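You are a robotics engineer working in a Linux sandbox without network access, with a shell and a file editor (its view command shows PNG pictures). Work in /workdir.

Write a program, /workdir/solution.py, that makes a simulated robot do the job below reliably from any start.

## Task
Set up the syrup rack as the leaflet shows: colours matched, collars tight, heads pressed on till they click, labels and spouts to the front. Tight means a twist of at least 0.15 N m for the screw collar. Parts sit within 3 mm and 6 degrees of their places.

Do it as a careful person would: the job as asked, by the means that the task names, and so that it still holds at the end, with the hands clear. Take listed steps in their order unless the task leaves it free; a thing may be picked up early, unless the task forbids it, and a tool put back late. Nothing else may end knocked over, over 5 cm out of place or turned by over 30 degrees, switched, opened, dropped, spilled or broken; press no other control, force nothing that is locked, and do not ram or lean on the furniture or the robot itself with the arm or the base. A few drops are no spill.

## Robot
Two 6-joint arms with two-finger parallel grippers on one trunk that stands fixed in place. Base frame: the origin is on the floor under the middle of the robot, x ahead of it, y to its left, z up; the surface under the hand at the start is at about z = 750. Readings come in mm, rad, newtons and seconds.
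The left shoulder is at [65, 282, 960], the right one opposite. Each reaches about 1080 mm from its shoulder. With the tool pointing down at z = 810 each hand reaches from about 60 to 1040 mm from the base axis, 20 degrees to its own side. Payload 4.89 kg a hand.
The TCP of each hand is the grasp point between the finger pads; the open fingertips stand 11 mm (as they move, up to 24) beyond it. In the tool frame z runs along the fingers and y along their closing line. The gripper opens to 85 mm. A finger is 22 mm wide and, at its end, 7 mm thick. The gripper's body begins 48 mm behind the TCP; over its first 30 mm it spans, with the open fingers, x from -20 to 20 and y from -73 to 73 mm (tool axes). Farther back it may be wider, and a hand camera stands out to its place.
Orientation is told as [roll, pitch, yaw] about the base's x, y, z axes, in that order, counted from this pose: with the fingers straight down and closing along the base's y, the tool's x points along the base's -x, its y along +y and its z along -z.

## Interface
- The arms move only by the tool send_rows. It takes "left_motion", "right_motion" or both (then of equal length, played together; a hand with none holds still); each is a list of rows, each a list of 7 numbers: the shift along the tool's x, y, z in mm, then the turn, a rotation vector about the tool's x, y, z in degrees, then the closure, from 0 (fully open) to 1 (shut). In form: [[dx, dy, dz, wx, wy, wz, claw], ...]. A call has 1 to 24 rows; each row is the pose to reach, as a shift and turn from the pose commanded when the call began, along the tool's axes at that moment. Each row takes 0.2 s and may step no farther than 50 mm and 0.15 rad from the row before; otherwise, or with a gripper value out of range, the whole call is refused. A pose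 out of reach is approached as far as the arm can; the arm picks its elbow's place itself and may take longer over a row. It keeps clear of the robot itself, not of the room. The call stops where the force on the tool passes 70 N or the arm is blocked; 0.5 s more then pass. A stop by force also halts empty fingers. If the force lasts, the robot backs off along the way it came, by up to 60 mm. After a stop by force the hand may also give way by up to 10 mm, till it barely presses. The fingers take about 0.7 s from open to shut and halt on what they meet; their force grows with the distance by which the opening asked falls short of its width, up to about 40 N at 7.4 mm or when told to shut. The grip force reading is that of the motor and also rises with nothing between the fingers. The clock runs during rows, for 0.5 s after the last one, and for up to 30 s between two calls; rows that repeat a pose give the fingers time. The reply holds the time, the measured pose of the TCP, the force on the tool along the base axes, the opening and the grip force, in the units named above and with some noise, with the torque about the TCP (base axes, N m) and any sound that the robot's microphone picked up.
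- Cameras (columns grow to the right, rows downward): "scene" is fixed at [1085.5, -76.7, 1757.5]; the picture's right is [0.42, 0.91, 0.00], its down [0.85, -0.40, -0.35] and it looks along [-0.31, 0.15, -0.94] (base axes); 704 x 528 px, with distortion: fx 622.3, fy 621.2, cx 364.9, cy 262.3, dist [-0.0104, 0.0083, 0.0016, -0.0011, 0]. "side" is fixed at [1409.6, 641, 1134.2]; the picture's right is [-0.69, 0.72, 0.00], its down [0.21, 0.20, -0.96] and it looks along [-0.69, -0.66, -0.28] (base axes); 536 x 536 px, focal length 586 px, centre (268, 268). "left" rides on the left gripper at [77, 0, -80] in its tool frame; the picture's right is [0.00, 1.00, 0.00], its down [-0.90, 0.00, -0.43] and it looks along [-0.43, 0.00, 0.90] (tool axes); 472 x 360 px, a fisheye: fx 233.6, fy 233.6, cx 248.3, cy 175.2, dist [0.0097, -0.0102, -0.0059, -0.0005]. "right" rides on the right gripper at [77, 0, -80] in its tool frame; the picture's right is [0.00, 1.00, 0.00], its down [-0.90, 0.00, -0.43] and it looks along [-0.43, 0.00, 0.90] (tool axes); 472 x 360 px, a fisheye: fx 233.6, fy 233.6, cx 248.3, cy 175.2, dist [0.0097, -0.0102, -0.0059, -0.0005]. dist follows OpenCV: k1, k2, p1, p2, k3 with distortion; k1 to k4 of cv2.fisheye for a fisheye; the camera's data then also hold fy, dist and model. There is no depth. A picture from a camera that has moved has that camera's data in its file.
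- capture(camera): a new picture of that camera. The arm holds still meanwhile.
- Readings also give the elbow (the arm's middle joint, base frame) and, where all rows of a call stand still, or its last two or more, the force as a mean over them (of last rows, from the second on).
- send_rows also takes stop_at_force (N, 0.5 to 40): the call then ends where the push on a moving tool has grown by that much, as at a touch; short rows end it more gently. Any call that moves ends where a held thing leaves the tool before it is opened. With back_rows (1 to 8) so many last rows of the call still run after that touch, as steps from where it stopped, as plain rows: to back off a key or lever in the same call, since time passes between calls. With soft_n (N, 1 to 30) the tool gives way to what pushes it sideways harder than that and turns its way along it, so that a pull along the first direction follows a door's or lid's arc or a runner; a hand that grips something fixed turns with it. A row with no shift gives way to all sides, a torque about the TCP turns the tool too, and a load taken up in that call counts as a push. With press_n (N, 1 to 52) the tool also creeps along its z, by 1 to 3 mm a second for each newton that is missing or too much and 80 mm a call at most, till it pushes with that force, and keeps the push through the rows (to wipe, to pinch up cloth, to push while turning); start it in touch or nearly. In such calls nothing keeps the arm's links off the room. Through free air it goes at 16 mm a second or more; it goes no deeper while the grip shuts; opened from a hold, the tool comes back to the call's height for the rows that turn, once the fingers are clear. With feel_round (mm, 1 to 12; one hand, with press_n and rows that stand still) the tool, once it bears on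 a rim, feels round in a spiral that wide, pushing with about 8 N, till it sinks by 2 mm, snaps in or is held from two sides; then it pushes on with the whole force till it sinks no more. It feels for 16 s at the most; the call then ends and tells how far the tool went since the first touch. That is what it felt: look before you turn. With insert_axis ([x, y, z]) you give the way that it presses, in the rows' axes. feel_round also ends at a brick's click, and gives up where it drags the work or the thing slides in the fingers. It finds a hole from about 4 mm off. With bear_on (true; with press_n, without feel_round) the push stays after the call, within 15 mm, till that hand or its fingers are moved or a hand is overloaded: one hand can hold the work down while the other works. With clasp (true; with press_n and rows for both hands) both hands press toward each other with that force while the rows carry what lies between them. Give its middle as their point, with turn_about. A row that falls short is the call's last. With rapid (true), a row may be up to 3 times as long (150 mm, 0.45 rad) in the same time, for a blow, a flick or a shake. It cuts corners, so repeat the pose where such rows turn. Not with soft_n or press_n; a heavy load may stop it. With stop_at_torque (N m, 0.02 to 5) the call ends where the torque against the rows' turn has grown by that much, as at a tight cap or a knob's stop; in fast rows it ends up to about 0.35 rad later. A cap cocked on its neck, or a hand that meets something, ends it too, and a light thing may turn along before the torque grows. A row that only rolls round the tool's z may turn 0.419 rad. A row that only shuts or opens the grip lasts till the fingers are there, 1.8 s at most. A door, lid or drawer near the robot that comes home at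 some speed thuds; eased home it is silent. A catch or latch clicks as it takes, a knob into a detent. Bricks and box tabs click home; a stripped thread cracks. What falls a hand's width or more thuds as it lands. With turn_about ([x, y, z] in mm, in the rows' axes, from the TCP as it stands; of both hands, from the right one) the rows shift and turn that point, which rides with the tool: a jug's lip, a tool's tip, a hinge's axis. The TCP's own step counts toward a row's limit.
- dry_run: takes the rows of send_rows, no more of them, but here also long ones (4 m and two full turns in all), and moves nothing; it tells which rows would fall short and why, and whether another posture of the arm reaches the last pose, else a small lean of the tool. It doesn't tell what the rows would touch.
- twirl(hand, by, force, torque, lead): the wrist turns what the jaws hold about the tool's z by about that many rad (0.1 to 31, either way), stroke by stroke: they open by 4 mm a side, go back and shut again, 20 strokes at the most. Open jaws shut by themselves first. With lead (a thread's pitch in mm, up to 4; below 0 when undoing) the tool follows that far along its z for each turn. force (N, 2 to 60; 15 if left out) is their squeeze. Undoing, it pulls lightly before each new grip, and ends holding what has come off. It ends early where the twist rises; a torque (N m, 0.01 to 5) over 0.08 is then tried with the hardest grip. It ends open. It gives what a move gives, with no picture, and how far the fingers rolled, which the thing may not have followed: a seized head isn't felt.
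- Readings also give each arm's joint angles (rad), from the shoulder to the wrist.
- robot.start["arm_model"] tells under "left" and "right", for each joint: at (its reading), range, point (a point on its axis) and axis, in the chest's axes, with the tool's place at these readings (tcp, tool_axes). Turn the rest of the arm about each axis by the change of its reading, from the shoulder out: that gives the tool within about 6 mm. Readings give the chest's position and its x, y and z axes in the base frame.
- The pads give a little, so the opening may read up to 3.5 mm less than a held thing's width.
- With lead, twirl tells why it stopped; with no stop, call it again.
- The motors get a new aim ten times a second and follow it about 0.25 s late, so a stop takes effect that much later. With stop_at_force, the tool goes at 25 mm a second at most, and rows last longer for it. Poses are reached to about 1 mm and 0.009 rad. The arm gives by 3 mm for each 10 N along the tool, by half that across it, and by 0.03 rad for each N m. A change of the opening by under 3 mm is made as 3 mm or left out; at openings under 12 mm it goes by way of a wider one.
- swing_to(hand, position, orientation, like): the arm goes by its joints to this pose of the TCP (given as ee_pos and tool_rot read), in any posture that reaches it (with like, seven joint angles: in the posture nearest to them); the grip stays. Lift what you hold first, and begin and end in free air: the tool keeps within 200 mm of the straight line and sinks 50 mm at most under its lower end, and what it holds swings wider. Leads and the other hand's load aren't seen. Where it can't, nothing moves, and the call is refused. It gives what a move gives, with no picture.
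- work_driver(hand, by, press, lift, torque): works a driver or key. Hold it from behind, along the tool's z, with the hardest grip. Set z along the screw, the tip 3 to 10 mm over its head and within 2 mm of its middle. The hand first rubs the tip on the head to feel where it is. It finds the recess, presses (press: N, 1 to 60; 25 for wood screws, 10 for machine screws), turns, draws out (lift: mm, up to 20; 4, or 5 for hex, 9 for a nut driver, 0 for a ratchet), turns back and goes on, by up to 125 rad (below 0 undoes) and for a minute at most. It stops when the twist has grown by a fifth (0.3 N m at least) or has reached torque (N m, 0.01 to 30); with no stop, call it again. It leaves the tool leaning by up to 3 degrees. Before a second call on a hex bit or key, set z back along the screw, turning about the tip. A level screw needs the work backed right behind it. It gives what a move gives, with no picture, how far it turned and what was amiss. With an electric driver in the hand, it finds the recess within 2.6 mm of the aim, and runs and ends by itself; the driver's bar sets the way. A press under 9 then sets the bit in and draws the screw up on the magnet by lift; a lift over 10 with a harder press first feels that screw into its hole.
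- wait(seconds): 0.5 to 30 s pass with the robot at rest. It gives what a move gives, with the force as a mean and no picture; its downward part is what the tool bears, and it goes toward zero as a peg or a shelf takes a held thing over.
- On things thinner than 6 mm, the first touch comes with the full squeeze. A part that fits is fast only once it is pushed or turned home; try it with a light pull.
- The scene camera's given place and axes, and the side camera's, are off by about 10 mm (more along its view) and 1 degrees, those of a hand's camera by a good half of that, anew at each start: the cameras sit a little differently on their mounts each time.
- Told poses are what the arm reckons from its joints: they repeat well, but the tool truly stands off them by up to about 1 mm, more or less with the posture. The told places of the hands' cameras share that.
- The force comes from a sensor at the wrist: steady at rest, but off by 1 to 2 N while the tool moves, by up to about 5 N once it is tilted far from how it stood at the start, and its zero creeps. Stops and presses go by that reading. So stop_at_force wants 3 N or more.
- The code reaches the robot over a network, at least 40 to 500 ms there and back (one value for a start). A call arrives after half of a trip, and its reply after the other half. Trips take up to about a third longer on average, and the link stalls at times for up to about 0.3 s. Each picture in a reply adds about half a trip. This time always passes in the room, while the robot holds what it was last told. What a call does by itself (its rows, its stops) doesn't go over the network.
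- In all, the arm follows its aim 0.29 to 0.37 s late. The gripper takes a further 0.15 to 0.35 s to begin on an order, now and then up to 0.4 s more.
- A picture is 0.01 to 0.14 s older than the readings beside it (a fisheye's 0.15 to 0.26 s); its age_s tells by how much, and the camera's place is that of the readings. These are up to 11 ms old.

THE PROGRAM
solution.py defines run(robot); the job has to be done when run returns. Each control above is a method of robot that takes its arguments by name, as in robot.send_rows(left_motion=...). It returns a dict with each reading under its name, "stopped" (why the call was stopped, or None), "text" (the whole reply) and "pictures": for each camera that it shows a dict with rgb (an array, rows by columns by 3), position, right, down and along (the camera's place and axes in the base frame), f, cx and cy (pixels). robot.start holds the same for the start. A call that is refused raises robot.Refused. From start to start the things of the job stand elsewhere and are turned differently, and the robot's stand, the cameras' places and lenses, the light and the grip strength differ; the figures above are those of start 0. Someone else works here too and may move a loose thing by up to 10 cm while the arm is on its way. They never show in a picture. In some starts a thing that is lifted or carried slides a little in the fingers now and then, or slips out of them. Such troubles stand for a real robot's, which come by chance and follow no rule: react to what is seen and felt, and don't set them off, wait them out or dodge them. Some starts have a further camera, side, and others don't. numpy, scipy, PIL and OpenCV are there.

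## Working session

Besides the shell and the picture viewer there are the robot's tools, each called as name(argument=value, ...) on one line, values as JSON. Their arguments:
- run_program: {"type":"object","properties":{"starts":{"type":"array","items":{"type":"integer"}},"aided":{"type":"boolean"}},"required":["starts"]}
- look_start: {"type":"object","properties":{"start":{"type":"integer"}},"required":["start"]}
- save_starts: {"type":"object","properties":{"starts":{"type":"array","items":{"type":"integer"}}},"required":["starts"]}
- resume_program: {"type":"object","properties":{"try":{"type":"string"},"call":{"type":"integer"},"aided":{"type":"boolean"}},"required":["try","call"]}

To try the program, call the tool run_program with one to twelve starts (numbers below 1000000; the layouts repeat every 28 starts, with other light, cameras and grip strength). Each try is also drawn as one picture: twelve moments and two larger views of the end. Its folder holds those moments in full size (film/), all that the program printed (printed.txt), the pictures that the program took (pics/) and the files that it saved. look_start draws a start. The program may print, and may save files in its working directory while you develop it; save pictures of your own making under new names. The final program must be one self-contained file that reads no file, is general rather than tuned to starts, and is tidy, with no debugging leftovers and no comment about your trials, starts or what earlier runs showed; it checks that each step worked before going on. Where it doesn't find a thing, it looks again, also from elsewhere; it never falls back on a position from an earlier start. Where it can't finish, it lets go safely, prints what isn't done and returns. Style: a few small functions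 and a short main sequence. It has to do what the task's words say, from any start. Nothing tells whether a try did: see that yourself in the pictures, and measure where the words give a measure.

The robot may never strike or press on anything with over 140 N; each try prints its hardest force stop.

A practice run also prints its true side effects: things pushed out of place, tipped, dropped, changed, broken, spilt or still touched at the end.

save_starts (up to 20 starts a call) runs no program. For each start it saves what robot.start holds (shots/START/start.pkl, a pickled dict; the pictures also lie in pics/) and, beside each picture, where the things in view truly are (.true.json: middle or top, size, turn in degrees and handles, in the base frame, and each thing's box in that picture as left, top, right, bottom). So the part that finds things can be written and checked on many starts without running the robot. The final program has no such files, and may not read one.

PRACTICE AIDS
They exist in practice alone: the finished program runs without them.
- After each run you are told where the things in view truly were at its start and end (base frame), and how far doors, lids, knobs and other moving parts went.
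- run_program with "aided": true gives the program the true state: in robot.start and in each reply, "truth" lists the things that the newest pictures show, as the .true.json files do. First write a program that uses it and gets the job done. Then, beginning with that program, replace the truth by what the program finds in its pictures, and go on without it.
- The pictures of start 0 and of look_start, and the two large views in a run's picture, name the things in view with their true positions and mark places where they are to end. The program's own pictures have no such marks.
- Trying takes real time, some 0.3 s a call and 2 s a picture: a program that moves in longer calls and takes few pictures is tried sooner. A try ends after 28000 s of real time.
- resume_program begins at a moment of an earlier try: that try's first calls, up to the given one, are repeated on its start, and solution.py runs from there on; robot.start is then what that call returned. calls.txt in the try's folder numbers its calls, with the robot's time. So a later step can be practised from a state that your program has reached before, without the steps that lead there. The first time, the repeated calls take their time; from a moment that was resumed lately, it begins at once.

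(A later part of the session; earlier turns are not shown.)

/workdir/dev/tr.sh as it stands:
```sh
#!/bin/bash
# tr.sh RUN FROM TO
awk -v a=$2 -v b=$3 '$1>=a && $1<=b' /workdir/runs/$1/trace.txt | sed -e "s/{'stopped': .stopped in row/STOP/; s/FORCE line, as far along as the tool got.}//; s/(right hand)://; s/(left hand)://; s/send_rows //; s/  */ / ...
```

run_program(starts=[1400,1403,1410,1412,1414,1419,1422,1423,1426,1416,1405,1411], aided=true)

```text
start 1400: the program ran to its end; ended at 1166 s after 407 calls; force stops 0; side effects: none; picture: runs/033_start1400/film.png
truly, at the start (base frame, mm): syrup rack middle [838.0, -17.0, 768.0], turned 161.0 degrees; vanilla flask middle [895.0, -273.0, 825.0], turned 0.0 degrees; cream pump middle [745.0, 260.0, 840.0], turned 90.0 degrees; caramel flask middle [638.0, -237.0, 817.0], turned 85.0 degrees; orange pump middle [745.0, 332.0, 840.0], turned 90.0 degrees; mint flask middle [809.0, -236.0, 825.0], turned 16.0 degrees; green pump middle [745.0, 188.0, 840.0], turned 90.0 degrees; screw collar middle [915.0, 188.0, 766.0], turned 90.0 degrees; cream pump head middle [844.0, 332.0, 768.0], turned 90.0 degrees; screw collar middle [915.0, 260.0, 766.0], turned 90.0 degrees; orange pump head middle [844.0, 188.0, 768.0], turned 90.0 degrees; screw collar middle [915.0, 332.0, 766.0], turned 90.0 degrees; green pump head middle [844.0, 260.0, 768.0], turned 90.0 degrees; wooden tray middle [518.0, -391.0, 757.0], turned 91.0 degrees; leaflet middle [546.0, -7.0, 883.0], turned 89.0 degrees; narrow draining board middle [825.0, -266.0, 753.0], turned 86.0 degrees
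truly, at the end (base frame, mm): syrup rack middle [768.0, -32.0, 768.0], turned -126.0 degrees; vanilla flask middle [811.0, 26.0, 827.0], turned -126.0 degrees; cream pump middle [811.0, 26.0, 858.0], turned -54.0 degrees; caramel flask middle [768.0, -32.0, 827.0], turned -126.0 degrees; orange pump middle [768.0, -32.0, 858.0], turned -37.0 degrees; mint flask middle [726.0, -90.0, 827.0], turned -127.0 degrees; green pump middle [726.0, -90.0, 858.0], turned -39.0 degrees; screw collar middle [726.0, -90.0, 892.0], turned 135.0 degrees; cream pump head middle [800.0, 33.0, 939.0], turned -123.0 degrees; screw collar middle [768.0, -32.0, 892.0], turned 134.0 degrees; orange pump head middle [757.0, -24.0, 939.0], turned -127.0 degrees; screw collar middle [811.0, 26.0, 892.0], turned 135.0 degrees; green pump head middle [715.0, -82.0, 939.0], turned -126.0 degrees; saucer middle [564.0, 453.0, 761.0], turned -79.0 degrees; wooden tray middle [518.0, -391.0, 757.0], turned 91.0 degrees; cloth napkin middle [385.0, 329.0, 752.0], its own corners [[336.0, 390.0, 751.0], [330.0, 376.0, 753.0], [335.0, 378.0, 753.0], [336.0, 383.0, 755.0]], 28% lying open

start 1403: the program ran to its end; ended at 1320 s after 418 calls; force stops 0; side effects: none; picture: runs/033_start1403/film.png
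truly, at the start (base frame, mm): syrup rack middle [769.0, -99.0, 768.0], turned 17.0 degrees; vanilla flask middle [817.0, -289.0, 825.0], turned 167.0 degrees; cream pump middle [695.0, 160.0, 840.0], turned 90.0 degrees; caramel flask middle [696.0, -479.0, 775.0], turned -88.0 degrees; orange pump middle [695.0, 232.0, 840.0], turned 90.0 degrees; mint flask middle [798.0, -487.0, 775.0], turned 98.0 degrees; green pump middle [695.0, 88.0, 840.0], turned 90.0 degrees; screw collar middle [865.0, 88.0, 766.0], turned 90.0 degrees; cream pump head middle [794.0, 232.0, 768.0], turned 90.0 degrees; screw collar middle [865.0, 160.0, 766.0], turned 90.0 degrees; orange pump head middle [794.0, 88.0, 768.0], turned 90.0 degrees; screw collar middle [865.0, 232.0, 766.0], turned 90.0 degrees; green pump head middle [804.0, 179.0, 768.0], turned 175.0 degrees; coffee cup middle [476.0, 185.0, 784.0], turned -175.0 degrees; leaflet middle [503.0, -125.0, 883.0], turned 93.0 degrees; wide draining board middle [780.0, 160.0, 814.0], turned 90.0 degrees
truly, at the end (base frame, mm): syrup rack middle [729.0, -93.0, 768.0], turned 53.0 degrees; vanilla flask middle [686.0, -150.0, 827.0], turned 55.0 degrees; cream pump middle [685.0, -150.0, 858.0], turned -103.0 degrees; caramel flask middle [730.0, -92.0, 827.0], turned 54.0 degrees; orange pump middle [730.0, -92.0, 858.0], turned 122.0 degrees; mint flask middle [773.0, -36.0, 827.0], turned 52.0 degrees; green pump middle [773.0, -36.0, 858.0], turned 152.0 degrees; screw collar middle [773.0, -36.0, 892.0], turned -54.0 degrees; cream pump head middle [696.0, -158.0, 939.0], turned 52.0 degrees; screw collar middle [730.0, -92.0, 892.0], turned -45.0 degrees; orange pump head middle [740.0, -101.0, 939.0], turned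 52.0 degrees; screw collar middle [686.0, -150.0, 892.0], turned -48.0 degrees; green pump head middle [784.0, -45.0, 939.0], turned 51.0 degrees; wooden tray middle [417.0, -513.0, 757.0], turned 93.0 degrees; saucer middle [523.0, 362.0, 761.0], turned -95.0 degrees
187 Setback: the orange pump is not where it was.

start 1410: the program ran to its end; ended at 1172 s after 424 calls; force stops 0; side effects: none; picture: runs/033_start1410/film.png
truly, at the start (base frame, mm): syrup rack middle [850.0, 93.0, 768.0], turned 37.0 degrees; vanilla flask middle [923.0, -77.0, 823.0], turned 141.0 degrees; cream pump middle [745.0, 360.0, 840.0], turned 90.0 degrees; caramel flask middle [959.0, -187.0, 825.0], turned -99.0 degrees; orange pump middle [745.0, 432.0, 840.0], turned 90.0 degrees; mint flask middle [827.0, -287.0, 775.0], turned -177.0 degrees; green pump middle [745.0, 288.0, 840.0], turned 90.0 degrees; screw collar middle [915.0, 288.0, 766.0], turned 90.0 degrees; cream pump head middle [844.0, 432.0, 768.0], turned 90.0 degrees; screw collar middle [915.0, 360.0, 766.0], turned 90.0 degrees; orange pump head middle [844.0, 288.0, 768.0], turned 90.0 degrees; screw collar middle [915.0, 432.0, 766.0], turned 90.0 degrees; green pump head middle [836.0, 354.0, 768.0], turned -22.0 degrees; coffee cup middle [518.0, 381.0, 784.0], turned -179.0 degrees; saucer middle [521.0, 566.0, 761.0], turned -62.0 degrees; cloth napkin middle [385.0, 429.0, 752.0], its own corners [[336.0, 490.0, 751.0], [330.0, 476.0, 753.0], [335.0, 478.0, 753.0], [336.0, 483.0, 755.0]], 28% lying open
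truly, at the end (base frame, mm): syrup rack middle [747.0, 61.0, 768.0], turned 97.0 degrees; vanilla flask middle [756.0, -10.0, 827.0], turned 98.0 degrees; cream pump middle [756.0, -10.0, 858.0], turned -161.0 degrees; caramel flask middle [747.0, 61.0, 827.0], turned 97.0 degrees; orange pump middle [747.0, 61.0, 858.0], turned -163.0 degrees; mint flask middle [739.0, 132.0, 827.0], turned 96.0 degrees; green pump middle [739.0, 132.0, 858.0], turned 177.0 degrees; screw collar middle [739.0, 132.0, 892.0], turned -5.0 degrees; cream pump head middle [770.0, -10.0, 939.0], turned 94.0 degrees; screw collar middle [747.0, 61.0, 892.0], turned -6.0 degrees; orange pump head middle [761.0, 62.0, 939.0], turned 95.0 degrees; screw collar middle [756.0, -10.0, 892.0], turned 1.0 degrees; green pump head middle [753.0, 133.0, 939.0], turned 95.0 degrees; saucer middle [521.0, 566.0, 761.0], turned -62.0 degrees; coffee cup middle [518.0, 381.0, 784.0], turned -179.0 degrees; cloth napkin middle [385.0, 429.0, 752.0], its own corners [[336.0, 490.0, 751.0], [330.0, 476.0, 753.0], [335.0, 478.0, 753.0], [336.0, 483.0, 755.0]], 28% lying open

start 1412: the program ran to its end; ended at 1286 s after 463 calls; force stops 0; side effects: none; picture: runs/033_start1412/film.png
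truly, at the start (base frame, mm): syrup rack middle [716.0, 62.0, 768.0], turned 174.0 degrees; vanilla flask middle [592.0, -323.0, 775.0], turned -125.0 degrees; cream pump middle [645.0, 310.0, 840.0], turned 90.0 degrees; caramel flask middle [711.0, -148.0, 825.0], turned -142.0 degrees; orange pump middle [645.0, 382.0, 840.0], turned 90.0 degrees; mint flask middle [746.0, -333.0, 775.0], turned 95.0 degrees; green pump middle [645.0, 238.0, 840.0], turned 90.0 degrees; screw collar middle [815.0, 238.0, 766.0], turned 90.0 degrees; cream pump head middle [718.0, 370.0, 768.0], turned -108.0 degrees; screw collar middle [815.0, 310.0, 766.0], turned 90.0 degrees; orange pump head middle [744.0, 238.0, 768.0], turned 90.0 degrees; screw collar middle [815.0, 382.0, 766.0], turned 90.0 degrees; green pump head middle [744.0, 310.0, 768.0], turned 90.0 degrees; coffee cup middle [415.0, 338.0, 784.0], turned 175.0 degrees; saucer middle [455.0, 516.0, 761.0], turned -117.0 degrees; wide draining board middle [730.0, 310.0, 814.0], turned 90.0 degrees
truly, at the end (base frame, mm): syrup rack middle [716.0, 62.0, 768.0], turned 174.0 degrees; vanilla flask middle [787.0, 54.0, 827.0], turned 175.0 degrees; cream pump middle [787.0, 54.0, 858.0], turned -90.0 degrees; caramel flask middle [716.0, 61.0, 827.0], turned 174.0 degrees; orange pump middle [716.0, 62.0, 858.0], turned -85.0 degrees; mint flask middle [645.0, 69.0, 827.0], turned 175.0 degrees; green pump middle [645.0, 68.0, 858.0], turned -104.0 degrees; screw collar middle [645.0, 69.0, 892.0], turned 117.0 degrees; cream pump head middle [789.0, 67.0, 939.0], turned 174.0 degrees; screw collar middle [716.0, 61.0, 892.0], turned 129.0 degrees; orange pump head middle [718.0, 75.0, 939.0], turned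 173.0 degrees; screw collar middle [787.0, 54.0, 892.0], turned 124.0 degrees; green pump head middle [646.0, 82.0, 939.0], turned 176.0 degrees; saucer middle [455.0, 516.0, 761.0], turned -117.0 degrees; coffee cup middle [415.0, 338.0, 784.0], turned 175.0 degrees; wooden tray middle [429.0, -369.0, 757.0], turned 92.0 degrees

start 1414: the program ran to its end; ended at 1287 s after 408 calls; force stops 0; side effects: none; picture: runs/033_start1414/film.png
truly, at the start (base frame, mm): syrup rack middle [719.0, 36.0, 768.0], turned -9.0 degrees; vanilla flask middle [709.0, -56.0, 788.0], turned -96.0 degrees; cream pump middle [645.0, 310.0, 840.0], turned 90.0 degrees; caramel flask middle [532.0, -178.0, 818.0], turned 176.0 degrees; orange pump middle [645.0, 382.0, 840.0], turned 90.0 degrees; mint flask middle [673.0, -329.0, 775.0], turned 69.0 degrees; green pump middle [645.0, 238.0, 840.0], turned 90.0 degrees; screw collar middle [815.0, 238.0, 766.0], turned 90.0 degrees; cream pump head middle [744.0, 382.0, 768.0], turned 90.0 degrees; screw collar middle [815.0, 310.0, 766.0], turned 90.0 degrees; orange pump head middle [744.0, 238.0, 768.0], turned 90.0 degrees; screw collar middle [830.0, 391.0, 766.0], turned 108.0 degrees; green pump head middle [744.0, 310.0, 768.0], turned 90.0 degrees; leaflet middle [440.0, 50.0, 883.0], turned 90.0 degrees; coffee cup middle [416.0, 340.0, 784.0], turned -180.0 degrees; saucer middle [492.0, 511.0, 761.0], turned -75.0 degrees
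truly, at the end (base frame, mm): syrup rack middle [719.0, 36.0, 768.0], turned -9.0 degrees; vanilla flask middle [648.0, 47.0, 827.0], turned -8.0 degrees; cream pump middle [648.0, 47.0, 858.0], turned 82.0 degrees; caramel flask middle [719.0, 36.0, 827.0], turned -10.0 degrees; orange pump middle [719.0, 36.0, 858.0], turned 103.0 degrees; mint flask middle [790.0, 24.0, 827.0], turned -8.0 degrees; green pump middle [790.0, 24.0, 858.0], turned 72.0 degrees; screw collar middle [790.0, 24.0, 892.0], turned -112.0 degrees; cream pump head middle [646.0, 33.0, 939.0], turned -9.0 degrees; screw collar middle [648.0, 47.0, 892.0], turned -114.0 degrees; orange pump head middle [716.0, 22.0, 939.0], turned -10.0 degrees; screw collar middle [719.0, 36.0, 892.0], turned -93.0 degrees; green pump head middle [788.0, 10.0, 939.0], turned -8.0 degrees; saucer middle [492.0, 511.0, 761.0], turned -75.0 degrees; coffee cup middle [416.0, 340.0, 784.0], turned -180.0 degrees; wooden tray middle [431.0, -380.0, 757.0], turned 91.0 degrees

start 1419: the program ran to its end; ended at 1009 s after 363 calls; force stops 0; side effects: none; picture: runs/033_start1419/film.png
truly, at the start (base frame, mm): syrup rack middle [721.0, -2.0, 768.0], turned -47.0 degrees; vanilla flask middle [808.0, -230.0, 825.0], turned 87.0 degrees; cream pump middle [645.0, 260.0, 840.0], turned 90.0 degrees; caramel flask middle [665.0, -304.0, 825.0], turned 48.0 degrees; orange pump middle [645.0, 332.0, 840.0], turned 90.0 degrees; mint flask middle [788.0, -156.0, 785.0], turned 128.0 degrees; green pump middle [645.0, 188.0, 840.0], turned 90.0 degrees; screw collar middle [815.0, 188.0, 766.0], turned 90.0 degrees; cream pump head middle [744.0, 332.0, 768.0], turned 90.0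 degrees; screw collar middle [815.0, 260.0, 766.0], turned 90.0 degrees; orange pump head middle [744.0, 188.0, 768.0], turned 90.0 degrees; screw collar middle [815.0, 332.0, 766.0], turned 90.0 degrees; green pump head middle [744.0, 260.0, 768.0], turned 90.0 degrees; leaflet middle [447.0, -19.0, 883.0], turned 89.0 degrees; coffee cup middle [452.0, 283.0, 784.0], turned -176.0 degrees; wide draining board middle [730.0, 260.0, 814.0], turned 90.0 degrees
truly, at the end (base frame, mm): syrup rack middle [721.0, -2.0, 768.0], turned -47.0 degrees; vanilla flask middle [673.0, 51.0, 827.0], turned -46.0 degrees; cream pump middle [673.0, 51.0, 858.0], turned 48.0 degrees; caramel flask middle [721.0, -1.0, 827.0], turned -47.0 degrees; orange pump middle [721.0, -1.0, 858.0], turned 58.0 degrees; mint flask middle [787.0, -133.0, 775.0], turned 120.0 degrees; green pump middle [645.0, 188.0, 840.0], turned 90.0 degrees; screw collar middle [815.0, 188.0, 766.0], turned 90.0 degrees; cream pump head middle [663.0, 42.0, 939.0], turned -47.0 degrees; screw collar middle [721.0, -1.0, 892.0], turned -153.0 degrees; orange pump head middle [711.0, -10.0, 939.0], turned -49.0 degrees; screw collar middle [673.0, 51.0, 892.0], turned -146.0 degrees; green pump head middle [744.0, 260.0, 768.0], turned 90.0 degrees; saucer middle [421.0, 460.0, 761.0], turned -101.0 degrees; wooden tray middle [381.0, -410.0, 757.0], turned 88.0 degrees; coffee cup middle [452.0, 283.0, 784.0], turned -176.0 degrees
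51 Setback: the green flask slipped out of the fingers.
78 Setback: no hand has a free grip on the green flask.
87 Setback: no hand has a free grip on the green flask.
98 Setback: no hand has a free grip on the green flask.
109 Setback: no hand has a free grip on the green flask.
165 Setback: no hand has a free grip on the green flask.
176 Setback: no hand has a free grip on the green flask.
187 Setback: no hand has a free grip on the green flask.
198 Setback: no hand has a free grip on the green flask.
198 Not done: the green set, from its flask on.
270 Setback: the fingers did not get the collar.

start 1422: the program ran to its end; ended at 1250 s after 469 calls; force stops 0; side effects: none; picture: runs/033_start1422/film.png
truly, at the start (base frame, mm): syrup rack middle [783.0, 89.0, 768.0], turned 107.0 degrees; vanilla flask middle [922.0, -157.0, 825.0], turned -92.0 degrees; cream pump middle [745.0, 360.0, 840.0], turned 90.0 degrees; caramel flask middle [678.0, -278.0, 775.0], turned 91.0 degrees; orange pump middle [745.0, 432.0, 840.0], turned 90.0 degrees; mint flask middle [771.0, -41.0, 808.0], turned -25.0 degrees; green pump middle [745.0, 288.0, 840.0], turned 90.0 degrees; screw collar middle [915.0, 288.0, 766.0], turned 90.0 degrees; cream pump head middle [856.0, 455.0, 768.0], turned 127.0 degrees; screw collar middle [915.0, 360.0, 766.0], turned 90.0 degrees; orange pump head middle [844.0, 288.0, 768.0], turned 90.0 degrees; screw collar middle [915.0, 432.0, 766.0], turned 90.0 degrees; green pump head middle [844.0, 360.0, 768.0], turned 90.0 degrees; leaflet middle [540.0, 100.0, 883.0], turned 90.0 degrees; coffee cup middle [531.0, 389.0, 784.0], turned 177.0 degrees; cloth napkin middle [385.0, 429.0, 752.0], its own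 corners [[336.0, 490.0, 751.0], [330.0, 476.0, 753.0], [335.0, 478.0, 753.0], [336.0, 483.0, 755.0]], 28% lying open
truly, at the end (base frame, mm): syrup rack middle [766.0, 66.0, 768.0], turned 113.0 degrees; vanilla flask middle [795.0, 0.0, 827.0], turned 113.0 degrees; cream pump middle [795.0, 1.0, 858.0], turned -153.0 degrees; caramel flask middle [766.0, 67.0, 827.0], turned 114.0 degrees; orange pump middle [766.0, 67.0, 858.0], turned -126.0 degrees; mint flask middle [738.0, 133.0, 827.0], turned 113.0 degrees; green pump middle [739.0, 133.0, 858.0], turned -147.0 degrees; screw collar middle [738.0, 133.0, 892.0], turned -9.0 degrees; cream pump head middle [808.0, 6.0, 939.0], turned 113.0 degrees; screw collar middle [766.0, 67.0, 892.0], turned 13.0 degrees; orange pump head middle [779.0, 73.0, 939.0], turned 112.0 degrees; screw collar middle [795.0, 0.0, 892.0], turned -2.0 degrees; green pump head middle [752.0, 138.0, 939.0], turned 113.0 degrees; cloth napkin middle [385.0, 429.0, 752.0], its own corners [[336.0, 490.0, 751.0], [330.0, 476.0, 753.0], [335.0, 478.0, 753.0], [336.0, 483.0, 755.0]], 28% lying open; coffee cup middle [531.0, 389.0, 784.0], turned 177.0 degrees; saucer middle [544.0, 541.0, 761.0], turned -88.0 degrees
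300 Setback: the fingers did not get the collar.

start 1423: the program ran to its end; ended at 1217 s after 451 calls; force stops 0; side effects: none; picture: runs/033_start1423/film.png
truly, at the start (base frame, mm): syrup rack middle [785.0, -12.0, 768.0], turned -161.0 degrees; vanilla flask middle [959.0, -439.0, 775.0], turned -84.0 degrees; cream pump middle [745.0, 210.0, 840.0], turned 90.0 degrees; caramel flask middle [729.0, -143.0, 787.0], turned 104.0 degrees; orange pump middle [745.0, 282.0, 840.0], turned 90.0 degrees; mint flask middle [879.0, -341.0, 825.0], turned -165.0 degrees; green pump middle [745.0, 138.0, 840.0], turned 90.0 degrees; screw collar middle [915.0, 138.0, 766.0], turned 90.0 degrees; cream pump head middle [844.0, 282.0, 768.0], turned 90.0 degrees; screw collar middle [915.0, 210.0, 766.0], turned 90.0 degrees; orange pump head middle [844.0, 138.0, 768.0], turned 90.0 degrees; screw collar middle [915.0, 282.0, 766.0], turned 90.0 degrees; green pump head middle [844.0, 210.0, 768.0], turned 90.0 degrees; leaflet middle [540.0, -50.0, 883.0], turned 90.0 degrees; coffee cup middle [506.0, 240.0, 784.0], turned -180.0 degrees; saucer middle [530.0, 423.0, 761.0], turned -83.0 degrees
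truly, at the end (base frame, mm): syrup rack middle [759.0, -27.0, 768.0], turned -137.0 degrees; vanilla flask middle [812.0, 22.0, 827.0], turned -134.0 degrees; cream pump middle [812.0, 22.0, 858.0], turned 29.0 degrees; caramel flask middle [761.0, -27.0, 827.0], turned -137.0 degrees; orange pump middle [761.0, -27.0, 858.0], turned -64.0 degrees; mint flask middle [707.0, -76.0, 827.0], turned -136.0 degrees; green pump middle [707.0, -76.0, 858.0], turned 6.0 degrees; screw collar middle [707.0, -76.0, 892.0], turned 149.0 degrees; cream pump head middle [802.0, 32.0, 939.0], turned -136.0 degrees; screw collar middle [761.0, -27.0, 892.0], turned 125.0 degrees; orange pump head middle [751.0, -17.0, 939.0], turned -137.0 degrees; screw collar middle [812.0, 22.0, 892.0], turned 176.0 degrees; green pump head middle [698.0, -66.0, 939.0], turned -136.0 degrees; wooden tray middle [528.0, -475.0, 757.0], turned 89.0 degrees; saucer middle [530.0, 423.0, 761.0], turned -83.0 degrees; cloth napkin middle [385.0, 279.0, 752.0], its own corners [[336.0, 340.0, 751.0], [330.0, 326.0, 753.0], [335.0, 328.0, 753.0], [336.0, 333.0, 755.0]], 28% lying open

start 1426: the program ran to its end; ended at 1250 s after 437 calls; force stops 0; side effects: none; picture: runs/033_start1426/film.png
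truly, at the start (base frame, mm): syrup rack middle [799.0, -11.0, 768.0], turned 82.0 degrees; vanilla flask middle [826.0, -285.0, 825.0], turned 17.0 degrees; cream pump middle [695.0, 260.0, 840.0], turned 90.0 degrees; caramel flask middle [630.0, -96.0, 775.0], turned 7.0 degrees; orange pump middle [695.0, 332.0, 840.0], turned 90.0 degrees; mint flask middle [779.0, -204.0, 825.0], turned 36.0 degrees; green pump middle [695.0, 188.0, 840.0], turned 90.0 degrees; screw collar middle [865.0, 188.0, 766.0], turned 90.0 degrees; cream pump head middle [796.0, 329.0, 768.0], turned -10.0 degrees; screw collar middle [865.0, 260.0, 766.0], turned 90.0 degrees; orange pump head middle [794.0, 188.0, 768.0], turned 90.0 degrees; screw collar middle [865.0, 332.0, 766.0], turned 90.0 degrees; green pump head middle [794.0, 260.0, 768.0], turned 90.0 degrees; wide draining board middle [780.0, 260.0, 814.0], turned 90.0 degrees; leaflet middle [497.0, -39.0, 883.0], turned 90.0 degrees; coffee cup middle [441.0, 287.0, 784.0], turned -174.0 degrees
truly, at the end (base frame, mm): syrup rack middle [768.0, -5.0, 768.0], turned 76.0 degrees; vanilla flask middle [751.0, -75.0, 827.0], turned 76.0 degrees; cream pump middle [751.0, -75.0, 858.0], turned 171.0 degrees; caramel flask middle [767.0, -4.0, 827.0], turned 76.0 degrees; orange pump middle [767.0, -5.0, 858.0], turned 158.0 degrees; mint flask middle [785.0, 65.0, 827.0], turned 76.0 degrees; green pump middle [785.0, 64.0, 858.0], turned 170.0 degrees; screw collar middle [785.0, 65.0, 892.0], turned -22.0 degrees; cream pump head middle [764.0, -78.0, 939.0], turned 76.0 degrees; screw collar middle [767.0, -4.0, 892.0], turned -31.0 degrees; orange pump head middle [781.0, -8.0, 939.0], turned 74.0 degrees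; screw collar middle [751.0, -75.0, 892.0], turned -35.0 degrees; green pump head middle [799.0, 61.0, 939.0], turned 75.0 degrees; saucer middle [492.0, 455.0, 761.0], turned -100.0 degrees; wooden tray middle [442.0, -425.0, 757.0], turned 93.0 degrees; coffee cup middle [441.0, 287.0, 784.0], turned -174.0 degrees
55 Setback: the orange flask is not where it was.

start 1416: the program ran to its end; ended at 932 s after 352 calls; force stops 0; side effects: none; picture: runs/033_start1416/film.png
truly, at the start (base frame, mm): syrup rack middle [734.0, -29.0, 768.0], turned -141.0 degrees; vanilla flask middle [850.0, -297.0, 825.0], turned 103.0 degrees; cream pump middle [645.0, 260.0, 840.0], turned 90.0 degrees; caramel flask middle [611.0, -297.0, 825.0], turned -151.0 degrees; orange pump middle [645.0, 332.0, 840.0], turned 90.0 degrees; mint flask middle [716.0, -263.0, 825.0], turned 115.0 degrees; green pump middle [645.0, 188.0, 840.0], turned 90.0 degrees; screw collar middle [815.0, 188.0, 766.0], turned 90.0 degrees; cream pump head middle [724.0, 339.0, 768.0], turned 46.0 degrees; screw collar middle [815.0, 260.0, 766.0], turned 90.0 degrees; orange pump head middle [744.0, 188.0, 768.0], turned 90.0 degrees; screw collar middle [805.0, 344.0, 766.0], turned 11.0 degrees; green pump head middle [744.0, 260.0, 768.0], turned 90.0 degrees; coffee cup middle [415.0, 290.0, 784.0], turned -180.0 degrees; leaflet middle [454.0, -29.0, 883.0], turned 91.0 degrees; wide draining board middle [730.0, 260.0, 814.0], turned 90.0 degrees
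truly, at the end (base frame, mm): syrup rack middle [734.0, -29.0, 768.0], turned -141.0 degrees; vanilla flask middle [791.0, 16.0, 827.0], turned -142.0 degrees; cream pump middle [791.0, 16.0, 858.0], turned 24.0 degrees; caramel flask middle [733.0, -30.0, 827.0], turned -142.0 degrees; orange pump middle [733.0, -29.0, 858.0], turned 30.0 degrees; mint flask middle [677.0, -74.0, 827.0], turned -142.0 degrees; green pump middle [677.0, -75.0, 858.0], turned 16.0 degrees; screw collar middle [677.0, -74.0, 892.0], turned 112.0 degrees; cream pump head middle [782.0, 27.0, 939.0], turned -140.0 degrees; screw collar middle [733.0, -30.0, 892.0], turned 111.0 degrees; orange pump head middle [724.0, -19.0, 939.0], turned -141.0 degrees; screw collar middle [791.0, 16.0, 892.0], turned 33.0 degrees; green pump head middle [669.0, -64.0, 939.0], turned -141.0 degrees; saucer middle [466.0, 474.0, 761.0], turned -102.0 degrees; wooden tray middle [380.0, -422.0, 757.0], turned 94.0 degrees; coffee cup middle [415.0, 290.0, 784.0], turned -180.0 degrees

start 1405: the program ran to its end; ended at 1150 s after 476 calls; force stops 0; side effects: none; picture: runs/033_start1405/film.png
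truly, at the start (base frame, mm): syrup rack middle [710.0, -82.0, 768.0], turned -134.0 degrees; vanilla flask middle [848.0, -245.0, 825.0], turned 168.0 degrees; cream pump middle [645.0, 210.0, 840.0], turned 90.0 degrees; caramel flask middle [629.0, -342.0, 825.0], turned -99.0 degrees; orange pump middle [645.0, 282.0, 840.0], turned 90.0 degrees; mint flask middle [728.0, -276.0, 825.0], turned -17.0 degrees; green pump middle [645.0, 138.0, 840.0], turned 90.0 degrees; screw collar middle [815.0, 138.0, 766.0], turned 90.0 degrees; cream pump head middle [744.0, 282.0, 768.0], turned 90.0 degrees; screw collar middle [832.0, 209.0, 766.0], turned 12.0 degrees; orange pump head middle [744.0, 138.0, 768.0], turned 90.0 degrees; screw collar middle [815.0, 282.0, 766.0], turned 90.0 degrees; green pump head middle [718.0, 221.0, 768.0], turned 52.0 degrees; leaflet middle [455.0, -72.0, 883.0], turned 88.0 degrees; coffee cup middle [389.0, 236.0, 784.0], turned -176.0 degrees; narrow draining board middle [720.0, -290.0, 753.0], turned 90.0 degrees
truly, at the end (base frame, mm): syrup rack middle [710.0, -82.0, 768.0], turned -134.0 degrees; vanilla flask middle [761.0, -30.0, 827.0], turned -133.0 degrees; cream pump middle [760.0, -31.0, 858.0], turned -34.0 degrees; caramel flask middle [710.0, -81.0, 827.0], turned -134.0 degrees; orange pump middle [711.0, -81.0, 858.0], turned 24.0 degrees; mint flask middle [661.0, -134.0, 827.0], turned -133.0 degrees; green pump middle [660.0, -134.0, 858.0], turned -52.0 degrees; screw collar middle [661.0, -134.0, 892.0], turned 123.0 degrees; cream pump head middle [751.0, -21.0, 939.0], turned -135.0 degrees; screw collar middle [761.0, -30.0, 892.0], turned 15.0 degrees; orange pump head middle [701.0, -72.0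, 939.0], turned -132.0 degrees; screw collar middle [710.0, -81.0, 892.0], turned 94.0 degrees; green pump head middle [651.0, -125.0, 939.0], turned -135.0 degrees; saucer middle [415.0, 428.0, 761.0], turned -83.0 degrees; wooden tray middle [381.0, -471.0, 757.0], turned 93.0 degrees; coffee cup middle [389.0, 236.0, 784.0], turned -176.0 degrees

start 1411: the program ran to its end; ended at 1133 s after 426 calls; force stops 0; side effects: none; picture: runs/033_start1411/film.png
truly, at the start (base frame, mm): syrup rack middle [728.0, -5.0, 768.0], turned 88.0 degrees; vanilla flask middle [814.0, -247.0, 825.0], turned 93.0 degrees; cream pump middle [645.0, 260.0, 840.0], turned 90.0 degrees; caramel flask middle [736.0, -318.0, 824.0], turned 125.0 degrees; orange pump middle [645.0, 332.0, 840.0], turned 90.0 degrees; mint flask middle [651.0, -116.0, 775.0], turned -152.0 degrees; green pump middle [645.0, 188.0, 840.0], turned 90.0 degrees; screw collar middle [815.0, 188.0, 766.0], turned 90.0 degrees; cream pump head middle [732.0, 331.0, 768.0], turned 128.0 degrees; screw collar middle [815.0, 260.0, 766.0], turned 90.0 degrees; orange pump head middle [744.0, 188.0, 768.0], turned 90.0 degrees; screw collar middle [815.0, 332.0, 766.0], turned 90.0 degrees; green pump head middle [744.0, 260.0, 768.0], turned 90.0 degrees; leaflet middle [453.0, -15.0, 883.0], turned 89.0 degrees; coffee cup middle [426.0, 283.0, 784.0], turned 179.0 degrees; wide draining board middle [730.0, 260.0, 814.0], turned 90.0 degrees
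truly, at the end (base frame, mm): syrup rack middle [728.0, -5.0, 768.0], turned 88.0 degrees; vanilla flask middle [725.0, -76.0, 827.0], turned 87.0 degrees; cream pump middle [725.0, -77.0, 858.0], turned 166.0 degrees; caramel flask middle [729.0, -4.0, 827.0], turned 87.0 degrees; orange pump middle [729.0, -4.0, 858.0], turned 175.0 degrees; mint flask middle [731.0, 66.0, 827.0], turned 88.0 degrees; green pump middle [731.0, 66.0, 858.0], turned -163.0 degrees; screw collar middle [731.0, 66.0, 892.0], turned -21.0 degrees; cream pump head middle [739.0, -78.0, 939.0], turned 87.0 degrees; screw collar middle [729.0, -4.0, 892.0], turned -23.0 degrees; orange pump head middle [743.0, -5.0, 939.0], turned 87.0 degrees; screw collar middle [725.0, -76.0, 892.0], turned -15.0 degrees; green pump head middle [745.0, 65.0, 939.0], turned 87.0 degrees; saucer middle [462.0, 462.0, 761.0], turned -69.0 degrees; wooden tray middle [404.0, -405.0, 757.0], turned 94.0 degrees; coffee cup middle [426.0, 283.0, 784.0], turned 179.0 degrees
331 Setback: the cream head has to be taken anew.
```

```bash
cd /workdir; grep -c leant runs/033*/trace.txt; for d in runs/033*; do echo "== $d"; grep -E '!!|PRINT|leant' $d/trace.txt | cut -c1-175; done; dev/tr.sh 033_start1419 40 90 190
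```

```text
runs/033_start1400/trace.txt:0
runs/033_start1403/trace.txt:0
runs/033_start1405/trace.txt:0
runs/033_start1410/trace.txt:0
runs/033_start1411/trace.txt:0
runs/033_start1412/trace.txt:0
runs/033_start1414/trace.txt:0
runs/033_start1416/trace.txt:0
runs/033_start1419/trace.txt:0
runs/033_start1422/trace.txt:0
runs/033_start1423/trace.txt:0
runs/033_start1426/trace.txt:0
== runs/033_start1400
250   !! MOVED screw collar1 [768. -34. 897.] -> [767. -31. 896.] yaw -35.0 -35.0 tilt 1 0 in tool [-1.  -0.4 17.4] [ 2.2 -0.1 18.4]
== runs/033_start1403
187 PRINT Setback: the orange pump is not where it was.
322   !! MOVED green pump [774. -34. 858.] -> [771. -36. 858.] yaw 152.0 152.0 tilt 1 0 in tool [ 1.9 -0.3 55.1] [-1.4  1.3 55.1]
== runs/033_start1405
223   !! MOVED screw collar1 [762. -27. 906.] -> [760. -29. 896.] yaw -119.0 -146.0 tilt 1 0 in tool [ 1.3  0.5 17.1] [-1.5 -1.8 27.2]
286   !! MOVED orange pump [711. -82. 858.] -> [713. -79. 859.] yaw 22.0 21.0 tilt 1 4 in tool [ 0.8 -0.1 64.8] [-1.3 -1.5 66.7]
304   !! MOVED screw collar2 [714. -79. 906.] -> [711. -82. 896.] yaw -50.0 -79.0 tilt 1 0 in tool [ 1.4  0.2 17.4] [-2.1 -2.1 27.4]
== runs/033_start1410
118  !! MOVED vanilla flask [ 722. -413.  819.] -> [ 722. -413.  859.] yaw 0.0 0.0 tilt 0 0 in tool [ 0.9 -0.1 31.8] [ 0.8  0.2 36.7]
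154  !! MOVED mint flask [ 796. -313.  864.] -> [ 694.  121. 1007.] yaw 0.0 94.0 tilt 1 0 in tool [ 0.3 -1.2 31.5] [ 0.4 -0.5 36.2]
== runs/033_start1411
259   !! MOVED purple jam jar [631. -58. 456.] -> [739.  58. 456.] yaw -10.0 -90.0 tilt 0 0
264   !! MOVED screw collar1 [815. 261. 801.] -> [ 732.    9. 1023.] yaw 90.0 173.0 tilt 0 0 in tool [-0.2  0.2 17. ] [-0.3  0.   8.5]
270   !! MOVED screw collar1 [728.  -5. 906.] -> [729.  -6. 896.] yaw 177.0 178.0 tilt 0 0 in tool [ 0.1 -0.3  7.9] [ 0.8 -1.6 18. ]
331 PRINT Setback: the cream head has to be taken anew.
== runs/033_start1412
== runs/033_start1414
 85     !! MOVED caramel flask [720. 535. 820.] -> [717. 535. 819.] yaw 0.0 0.0 tilt 2 0 in tool [17.8 -0.1 29.6] [21.1 -0.  29.2]
295   !! MOVED screw collar2 [719.  36. 896.] -> [719.  37. 892.] yaw 103.0 -93.0 tilt 0 0 in tool [-2.  -0.1 17.8] [ 2.4  0.  18.3]
== runs/033_start1416
== runs/033_start1419
 51    !! MOVED mint flask [ 787. -155.  785.] -> [ 787. -133.  775.] yaw 128.0 120.0 tilt 90 90 in tool [-8.3  0.1 12. ] [19.3 -7.8 60.3]
 51 PRINT Setback: the green flask slipped out of the fingers.
 78 PRINT Setback: no hand has a free grip on the green flask.
 87 PRINT Setback: no hand has a free grip on the green flask.
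 98 PRINT Setback: no hand has a free grip on the green flask.
109 PRINT Setback: no hand has a free grip on the green flask.
147  !! MOVED caramel flask [ 664. -303.  870.] -> [ 721.   -2. 1003.] yaw 48.0 -47.0 tilt 1 0 in tool [ 0.5 -0.4 31.4] [-0.2 -0.5 37.9]
165 PRINT Setback: no hand has a free grip on the green flask.
176 PRINT Setback: no hand has a free grip on the green flask.
187 PRINT Setback: no hand has a free grip on the green flask.
198 PRINT Setback: no hand has a free grip on the green flask.
198 PRINT Not done: the green set, from its flask on.
264   !! MOVED screw collar1 [815. 260. 766.] -> [795. 315. 766.] yaw 90.0 91.0 tilt 0 0 in tool [ 1.8 -0.8 91.5] [-44.8 -36.8  77.6]
270 PRINT Setback: the fingers did not get the collar.
== runs/033_start1422
161  !! MOVED mint flask [737. 134. 937.] -> [737. 133. 903.] yaw 115.0 113.0 tilt 1 1 in tool [ 1.1 -0.3 31.5] [ 1.1 -0.9 35.5]
294   !! MOVED screw collar0 [912. 287. 766.] -> [918. 365. 766.] yaw 90.0 89.0 tilt 0 0 in tool [-1.4  2.2 91.8] [-42.3 -64.4  77.4]
300 PRINT Setback: the fingers did not get the collar.
== runs/033_start1423
== runs/033_start1426
 54    !! MOVED caramel flask [630. -96. 775.] -> [697. -51. 775.] yaw 7.0 -1.0 tilt 90 90
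 55 PRINT Setback: the orange flask is not where it was.
128  !! MOVED vanilla flask [ 826. -285.  870.] -> [750. -75. 932.] yaw 17.0 76.0 tilt 0 0 in tool [-0.4 -0.1 31.8] [-0.2  0.5 36.2]
163  !! MOVED mint flask [ 778. -203.  870.] -> [785.  64. 934.] yaw 36.0 76.0 tilt 1 0 in tool [-0.  -0.2 31.5] [-0.1 -0.3 35.5]
 40 locate green pump -> (644.8 188.3 888.0 h5.3 t0.0) 0.69 None UNSURE 
 40 adopt green pump (644.8 188.3 888.0 h5.3 t0.0) -> (644.8 188.3 888.0 h5.3 t0.0) err[-0.2 0.3 -0. ] h90.0 t0
 40 find green pump -> (644.8 188.3 888.0 h5.3 t0.0) err[-0.2 0.3 -0. ] h90.0 t0
 40 locate orange pump -> (644.5 332.9 888.0 h-11.9 t0.0) 0.61 None UNSURE 
 40 adopt orange pump (644.5 332.9 888.0 h-11.9 t0.0) -> (644.5 332.9 888.0 h-11.9 t0.0) err[-0.5 0.9 -0. ] h90.0 t0
 40 find orange pump -> (644.5 332.9 888.0 h-11.9 t0.0) err[-0.5 0.9 -0. ] h90.0 t0
 40 locate cream pump -> (644.8 261.0 888.0 h-9.5 t0.0) 0.65 None UNSURE 
 40 adopt cream pump (644.8 261.0 888.0 h-9.5 t0.0) -> (644.8 261.0 888.0 h-9.5 t0.0) err[-0.2 1. -0. ] h90.0 t0
 40 find cream pump -> (644.8 261.0 888.0 h-9.5 t0.0) err[-0.2 1. -0. ] h90.0 t0
 40 locate collar -> (814.5 188.7 766.0 h3.0 t0.0) 0.95 None UNSURE 
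 40 adopt collar (814.5 188.7 766.0 h3.0 t0.0) -> (814.5 188.7 766.0 h3.3 t0.0) err[-0.5 0.7 -0. ] h90.0 t0
 40 find collar -> (814.5 188.7 766.0 h3.3 t0.0) err[-0.5 0.7 -0. ] h90.0 t0
 40 locate collar -> (814.6 260.7 766.0 h-0.2 t0.0) 0.94 None UNSURE 
 40 adopt collar (814.6 260.7 766.0 h-0.2 t0.0) -> (814.6 260.7 766.0 h-0.1 t0.0) err[-0.4 0.7 -0. ] h90.0 t0
 40 find collar -> (814.6 260.7 766.0 h-0.1 t0.0) err[-0.4 0.7 -0. ] h90.0 t0
 40 locate collar -> (814.6 332.8 766.0 h-1.5 t0.0) 0.94 None UNSURE 
 40 adopt collar (814.6 332.8 766.0 h-1.5 t0.0) -> (814.6 332.8 766.0 h-1.1 t0.0) err[-0.4 0.8 -0. ] h90.0 t0
 40 find collar -> (814.6 332.8 766.0 h-1.1 t0.0) err[-0.4 0.8 -0. ] h90.0 t0
 40 locate green head -> (729.6 260.8 768.5 h89.0 t0.0) 0.76 None UNSURE 
 40 adopt green head (729.6 260.8 768.5 h89.0 t0.0) -> (729.6 260.7 768.5 h89.0 t0.0) err[-0.4 0.5 0.5] h90.0 t0
 40 find green head -> (729.6 260.7 768.5 h89.0 t0.0) err[-0.4 0.5 0.5] h90.0 t0
 40 locate orange head -> (729.7 188.6 768.5 h89.2 t0.0) 0.63 None UNSURE 
 40 adopt orange head (729.7 188.6 768.5 h89.2 t0.0) -> (729.6 188.6 768.5 h88.7 t0.0) err[-0.4 0.3 0.5] h90.0 t0
 40 find orange head -> (729.6 188.6 768.5 h88.7 t0.0) err[-0.4 0.3 0.5] h90.0 t0
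 40 locate cream head -> (729.6 333.1 768.5 h91.0 t0.0) 0.70 None UNSURE 
 40 adopt cream head (729.6 333.1 768.5 h91.0 t0.0) -> (729.6 333.1 768.5 h91.0 t0.0) err[-0.4 1.4 0.5] h90.0 t0
 40 find cream head -> (729.6 333.1 768.5 h91.0 t0.0) err[-0.4 1.4 0.5] h90.0 t0
 40 find_front rack -> (720.7 -0.6 767.5 h-47.2 t0.0) err[-0.3 1.4 -0.5] h-47.0 t0
 40 find_front green flask -> (787.9 -155.4 784.8 h129.0 t90.5) FACES? err[-0.1 0.6 -0.2] h128.0 t90
 40 find_front orange flask -> (664.7 -303.0 824.7 h48.5 t0.0) err[-0.3 1. -0.3] h48.0 t0
 40 find_front cream flask -> (808.0 -229.2 824.7 h85.8 t0.0) err[-0. 0.8 -0.3] h87.0 t0
 40 right_flask cream
 40 right_flask -> True
 40 right_flask orange
 40 right_flask -> True
 40 right_flask green
 40 stand_aside green flask
 40 move_aside green flask
 40 plan green flask -> right (-5.5 5.5 10.1 h-45.0 t105.0) (645.0 -465.0 818.7 h180.0 t0.0) (787.9 -155.4 784.8 h129.0 t90.5) FACES? err[-0.1 0.6 -0.2] h128.0 t90
 45 confirm [green flask+0] -> 0.66 (787.9 -155.4 784.8 h129.0 t90.5) FACES? err[-0.1 0.6 -0.2] h128.0 t90
 51 !! MOVED mint flask [ 787. -155. 785.] -> [ 787. -133. 775.] yaw 128.0 120.0 tilt 90 90 in tool [-8.3 0.1 12. ] [19.3 -7.8 60.3]
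 51 * {} [797.2, -149.7, 835.7] F [0.3, -0.7, -1.1] T [0.13, 0.07, -0.01] w 1.9 STOP 7 the held thing left the tool; the commanded pose is now the measured one'}
 51 fetch green flask -> (788.3 -154.9 782.4 h128.8 t90.7) UNSURE FACES? err[ 0.3 1.1 -2.6] h128.0 t90
 51 PRINT Setback: the green flask slipped out of the fingers.
 51 right_flask green
 62 locate green flask True -> (786.7 -132.3 776.6 h128.2 t90.5) 0.65 (788.3 -154.9 782.4 h128.8 t90.7) UNSURE FACES? err[ 1.3 -21.9 7.4] h120.0 t90
 62 adopt green flask (786.7 -132.3 776.6 h128.2 t90.5) -> (786.7 -132.3 776.6 h128.2 t90.5) FACES? err[-0.3 0.7 1.6] h120.0 t90
 62 find_front green flask -> (786.7 -132.3 776.6 h128.2 t90.5) FACES? err[-0.3 0.7 1.6] h120.0 t90
 62 stand_aside green flask
 62 move_aside green flask
 62 plan green flask -> (786.7 -132.3 776.6 h128.2 t90.5) FACES? err[-0.3 0.7 1.6] h120.0 t90
 62 fetch green flask -> (786.7 -132.3 776.6 h128.2 t90.5) FACES? err[-0.3 0.7 1.6] h120.0 t90
 62 plan green flask -> (786.7 -132.3 776.6 h128.2 t90.5) FACES? err[-0.3 0.7 1.6] h120.0 t90
 62 fetch green flask -> (786.7 -132.3 776.6 h128.2 t90.5) FACES? err[-0.3 0.7 1.6] h120.0 t90
 62 move_aside -> False
 62 move_aside cream flask
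 62 plan cream flask -> right (0.0 0.0 32.0 h180.0 t180.0) (770.0 -440.0 818.7 h0.0 t0.0) (808.0 -229.2 824.7 h85.8 t0.0) err[-0. 0.8 -0.3] h87.0 t0
 65 confirm [cream flask+0] -> 0.71 (807.2 -228.9 824.7 h86.3 t0.0) err[-0.8 1.1 -0.3] h87.0 t0
 71 fetch cream flask -> right (807.0 -229.1 869.1 h86.4 t0.3) err[-1. 0.9 44.1] h87.0 t0
 71 set_down right (770.0 -440.0 818.7 h0.0 t0.0)
 76 lower right (770.0 -440.0 818.7 h0.0 t0.0) 60 14 -> -0.10 (770.6 -439.5 818.6 h-0.2 t0.4) err[ -37.4 -209.5 -6.4] h87.0 t0
 78 move_aside -> True
 78 right_flask green
 78 stand_aside green flask
 78 move_aside green flask
 78 plan green flask -> (786.7 -132.3 776.6 h128.2 t90.5) FACES? err[-0.3 0.7 1.6] h120.0 t90
 78 fetch green flask -> (786.7 -132.3 776.6 h128.2 t90.5) FACES? err[-0.3 0.7 1.6] h120.0 t90
 78 plan green flask -> (786.7 -132.3 776.6 h128.2 t90.5) FACES? err[-0.3 0.7 1.6] h120.0 t90
 78 fetch green flask -> (786.7 -132.3 776.6 h128.2 t90.5) FACES? err[-0.3 0.7 1.6] h120.0 t90
 78 move_aside -> False
 78 PRINT Setback: no hand has a free grip on the green flask.
 78 right_flask green
 87 locate green flask True -> (786.9 -132.6 776.0 h-69.0 t90.2) 0.53 (786.7 -132.3 776.6 h128.2 t90.5) UNSURE FACES? err[-0.3 0.7 1.6] h120.0 t90
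 87 adopt green flask (786.9 -132.6 776.0 h-69.0 t90.2) -> (786.9 -132.6 776.0 h-69.0 t90.2) FACES? err[-0.1 0.4 1. ] h120.0 t90
 87 find_front green flask -> (786.9 -132.6 776.0 h119.6 t90.2) FACES? err[-0.1 0.4 1. ] h120.0 t90
 87 stand_aside green flask
 87 move_aside green flask
 87 plan green flask -> (786.9 -132.6 776.0 h119.6 t90.2) FACES? err[-0.1 0.4 1. ] h120.0 t90
 87 fetch green flask -> (786.9 -132.6 776.0 h119.6 t90.2) FACES? err[-0.1 0.4 1. ] h120.0 t90
 87 plan green flask -> (786.9 -132.6 776.0 h119.6 t90.2) FACES? err[-0.1 0.4 1. ] h120.0 t90
 87 fetch green flask -> (786.9 -132.6 776.0 h119.6 t90.2) FACES? err[-0.1 0.4 1. ] h120.0 t90
 87 move_aside -> False
 87 PRINT Setback: no hand has a free grip on the green flask.
 87 right_flask green
```

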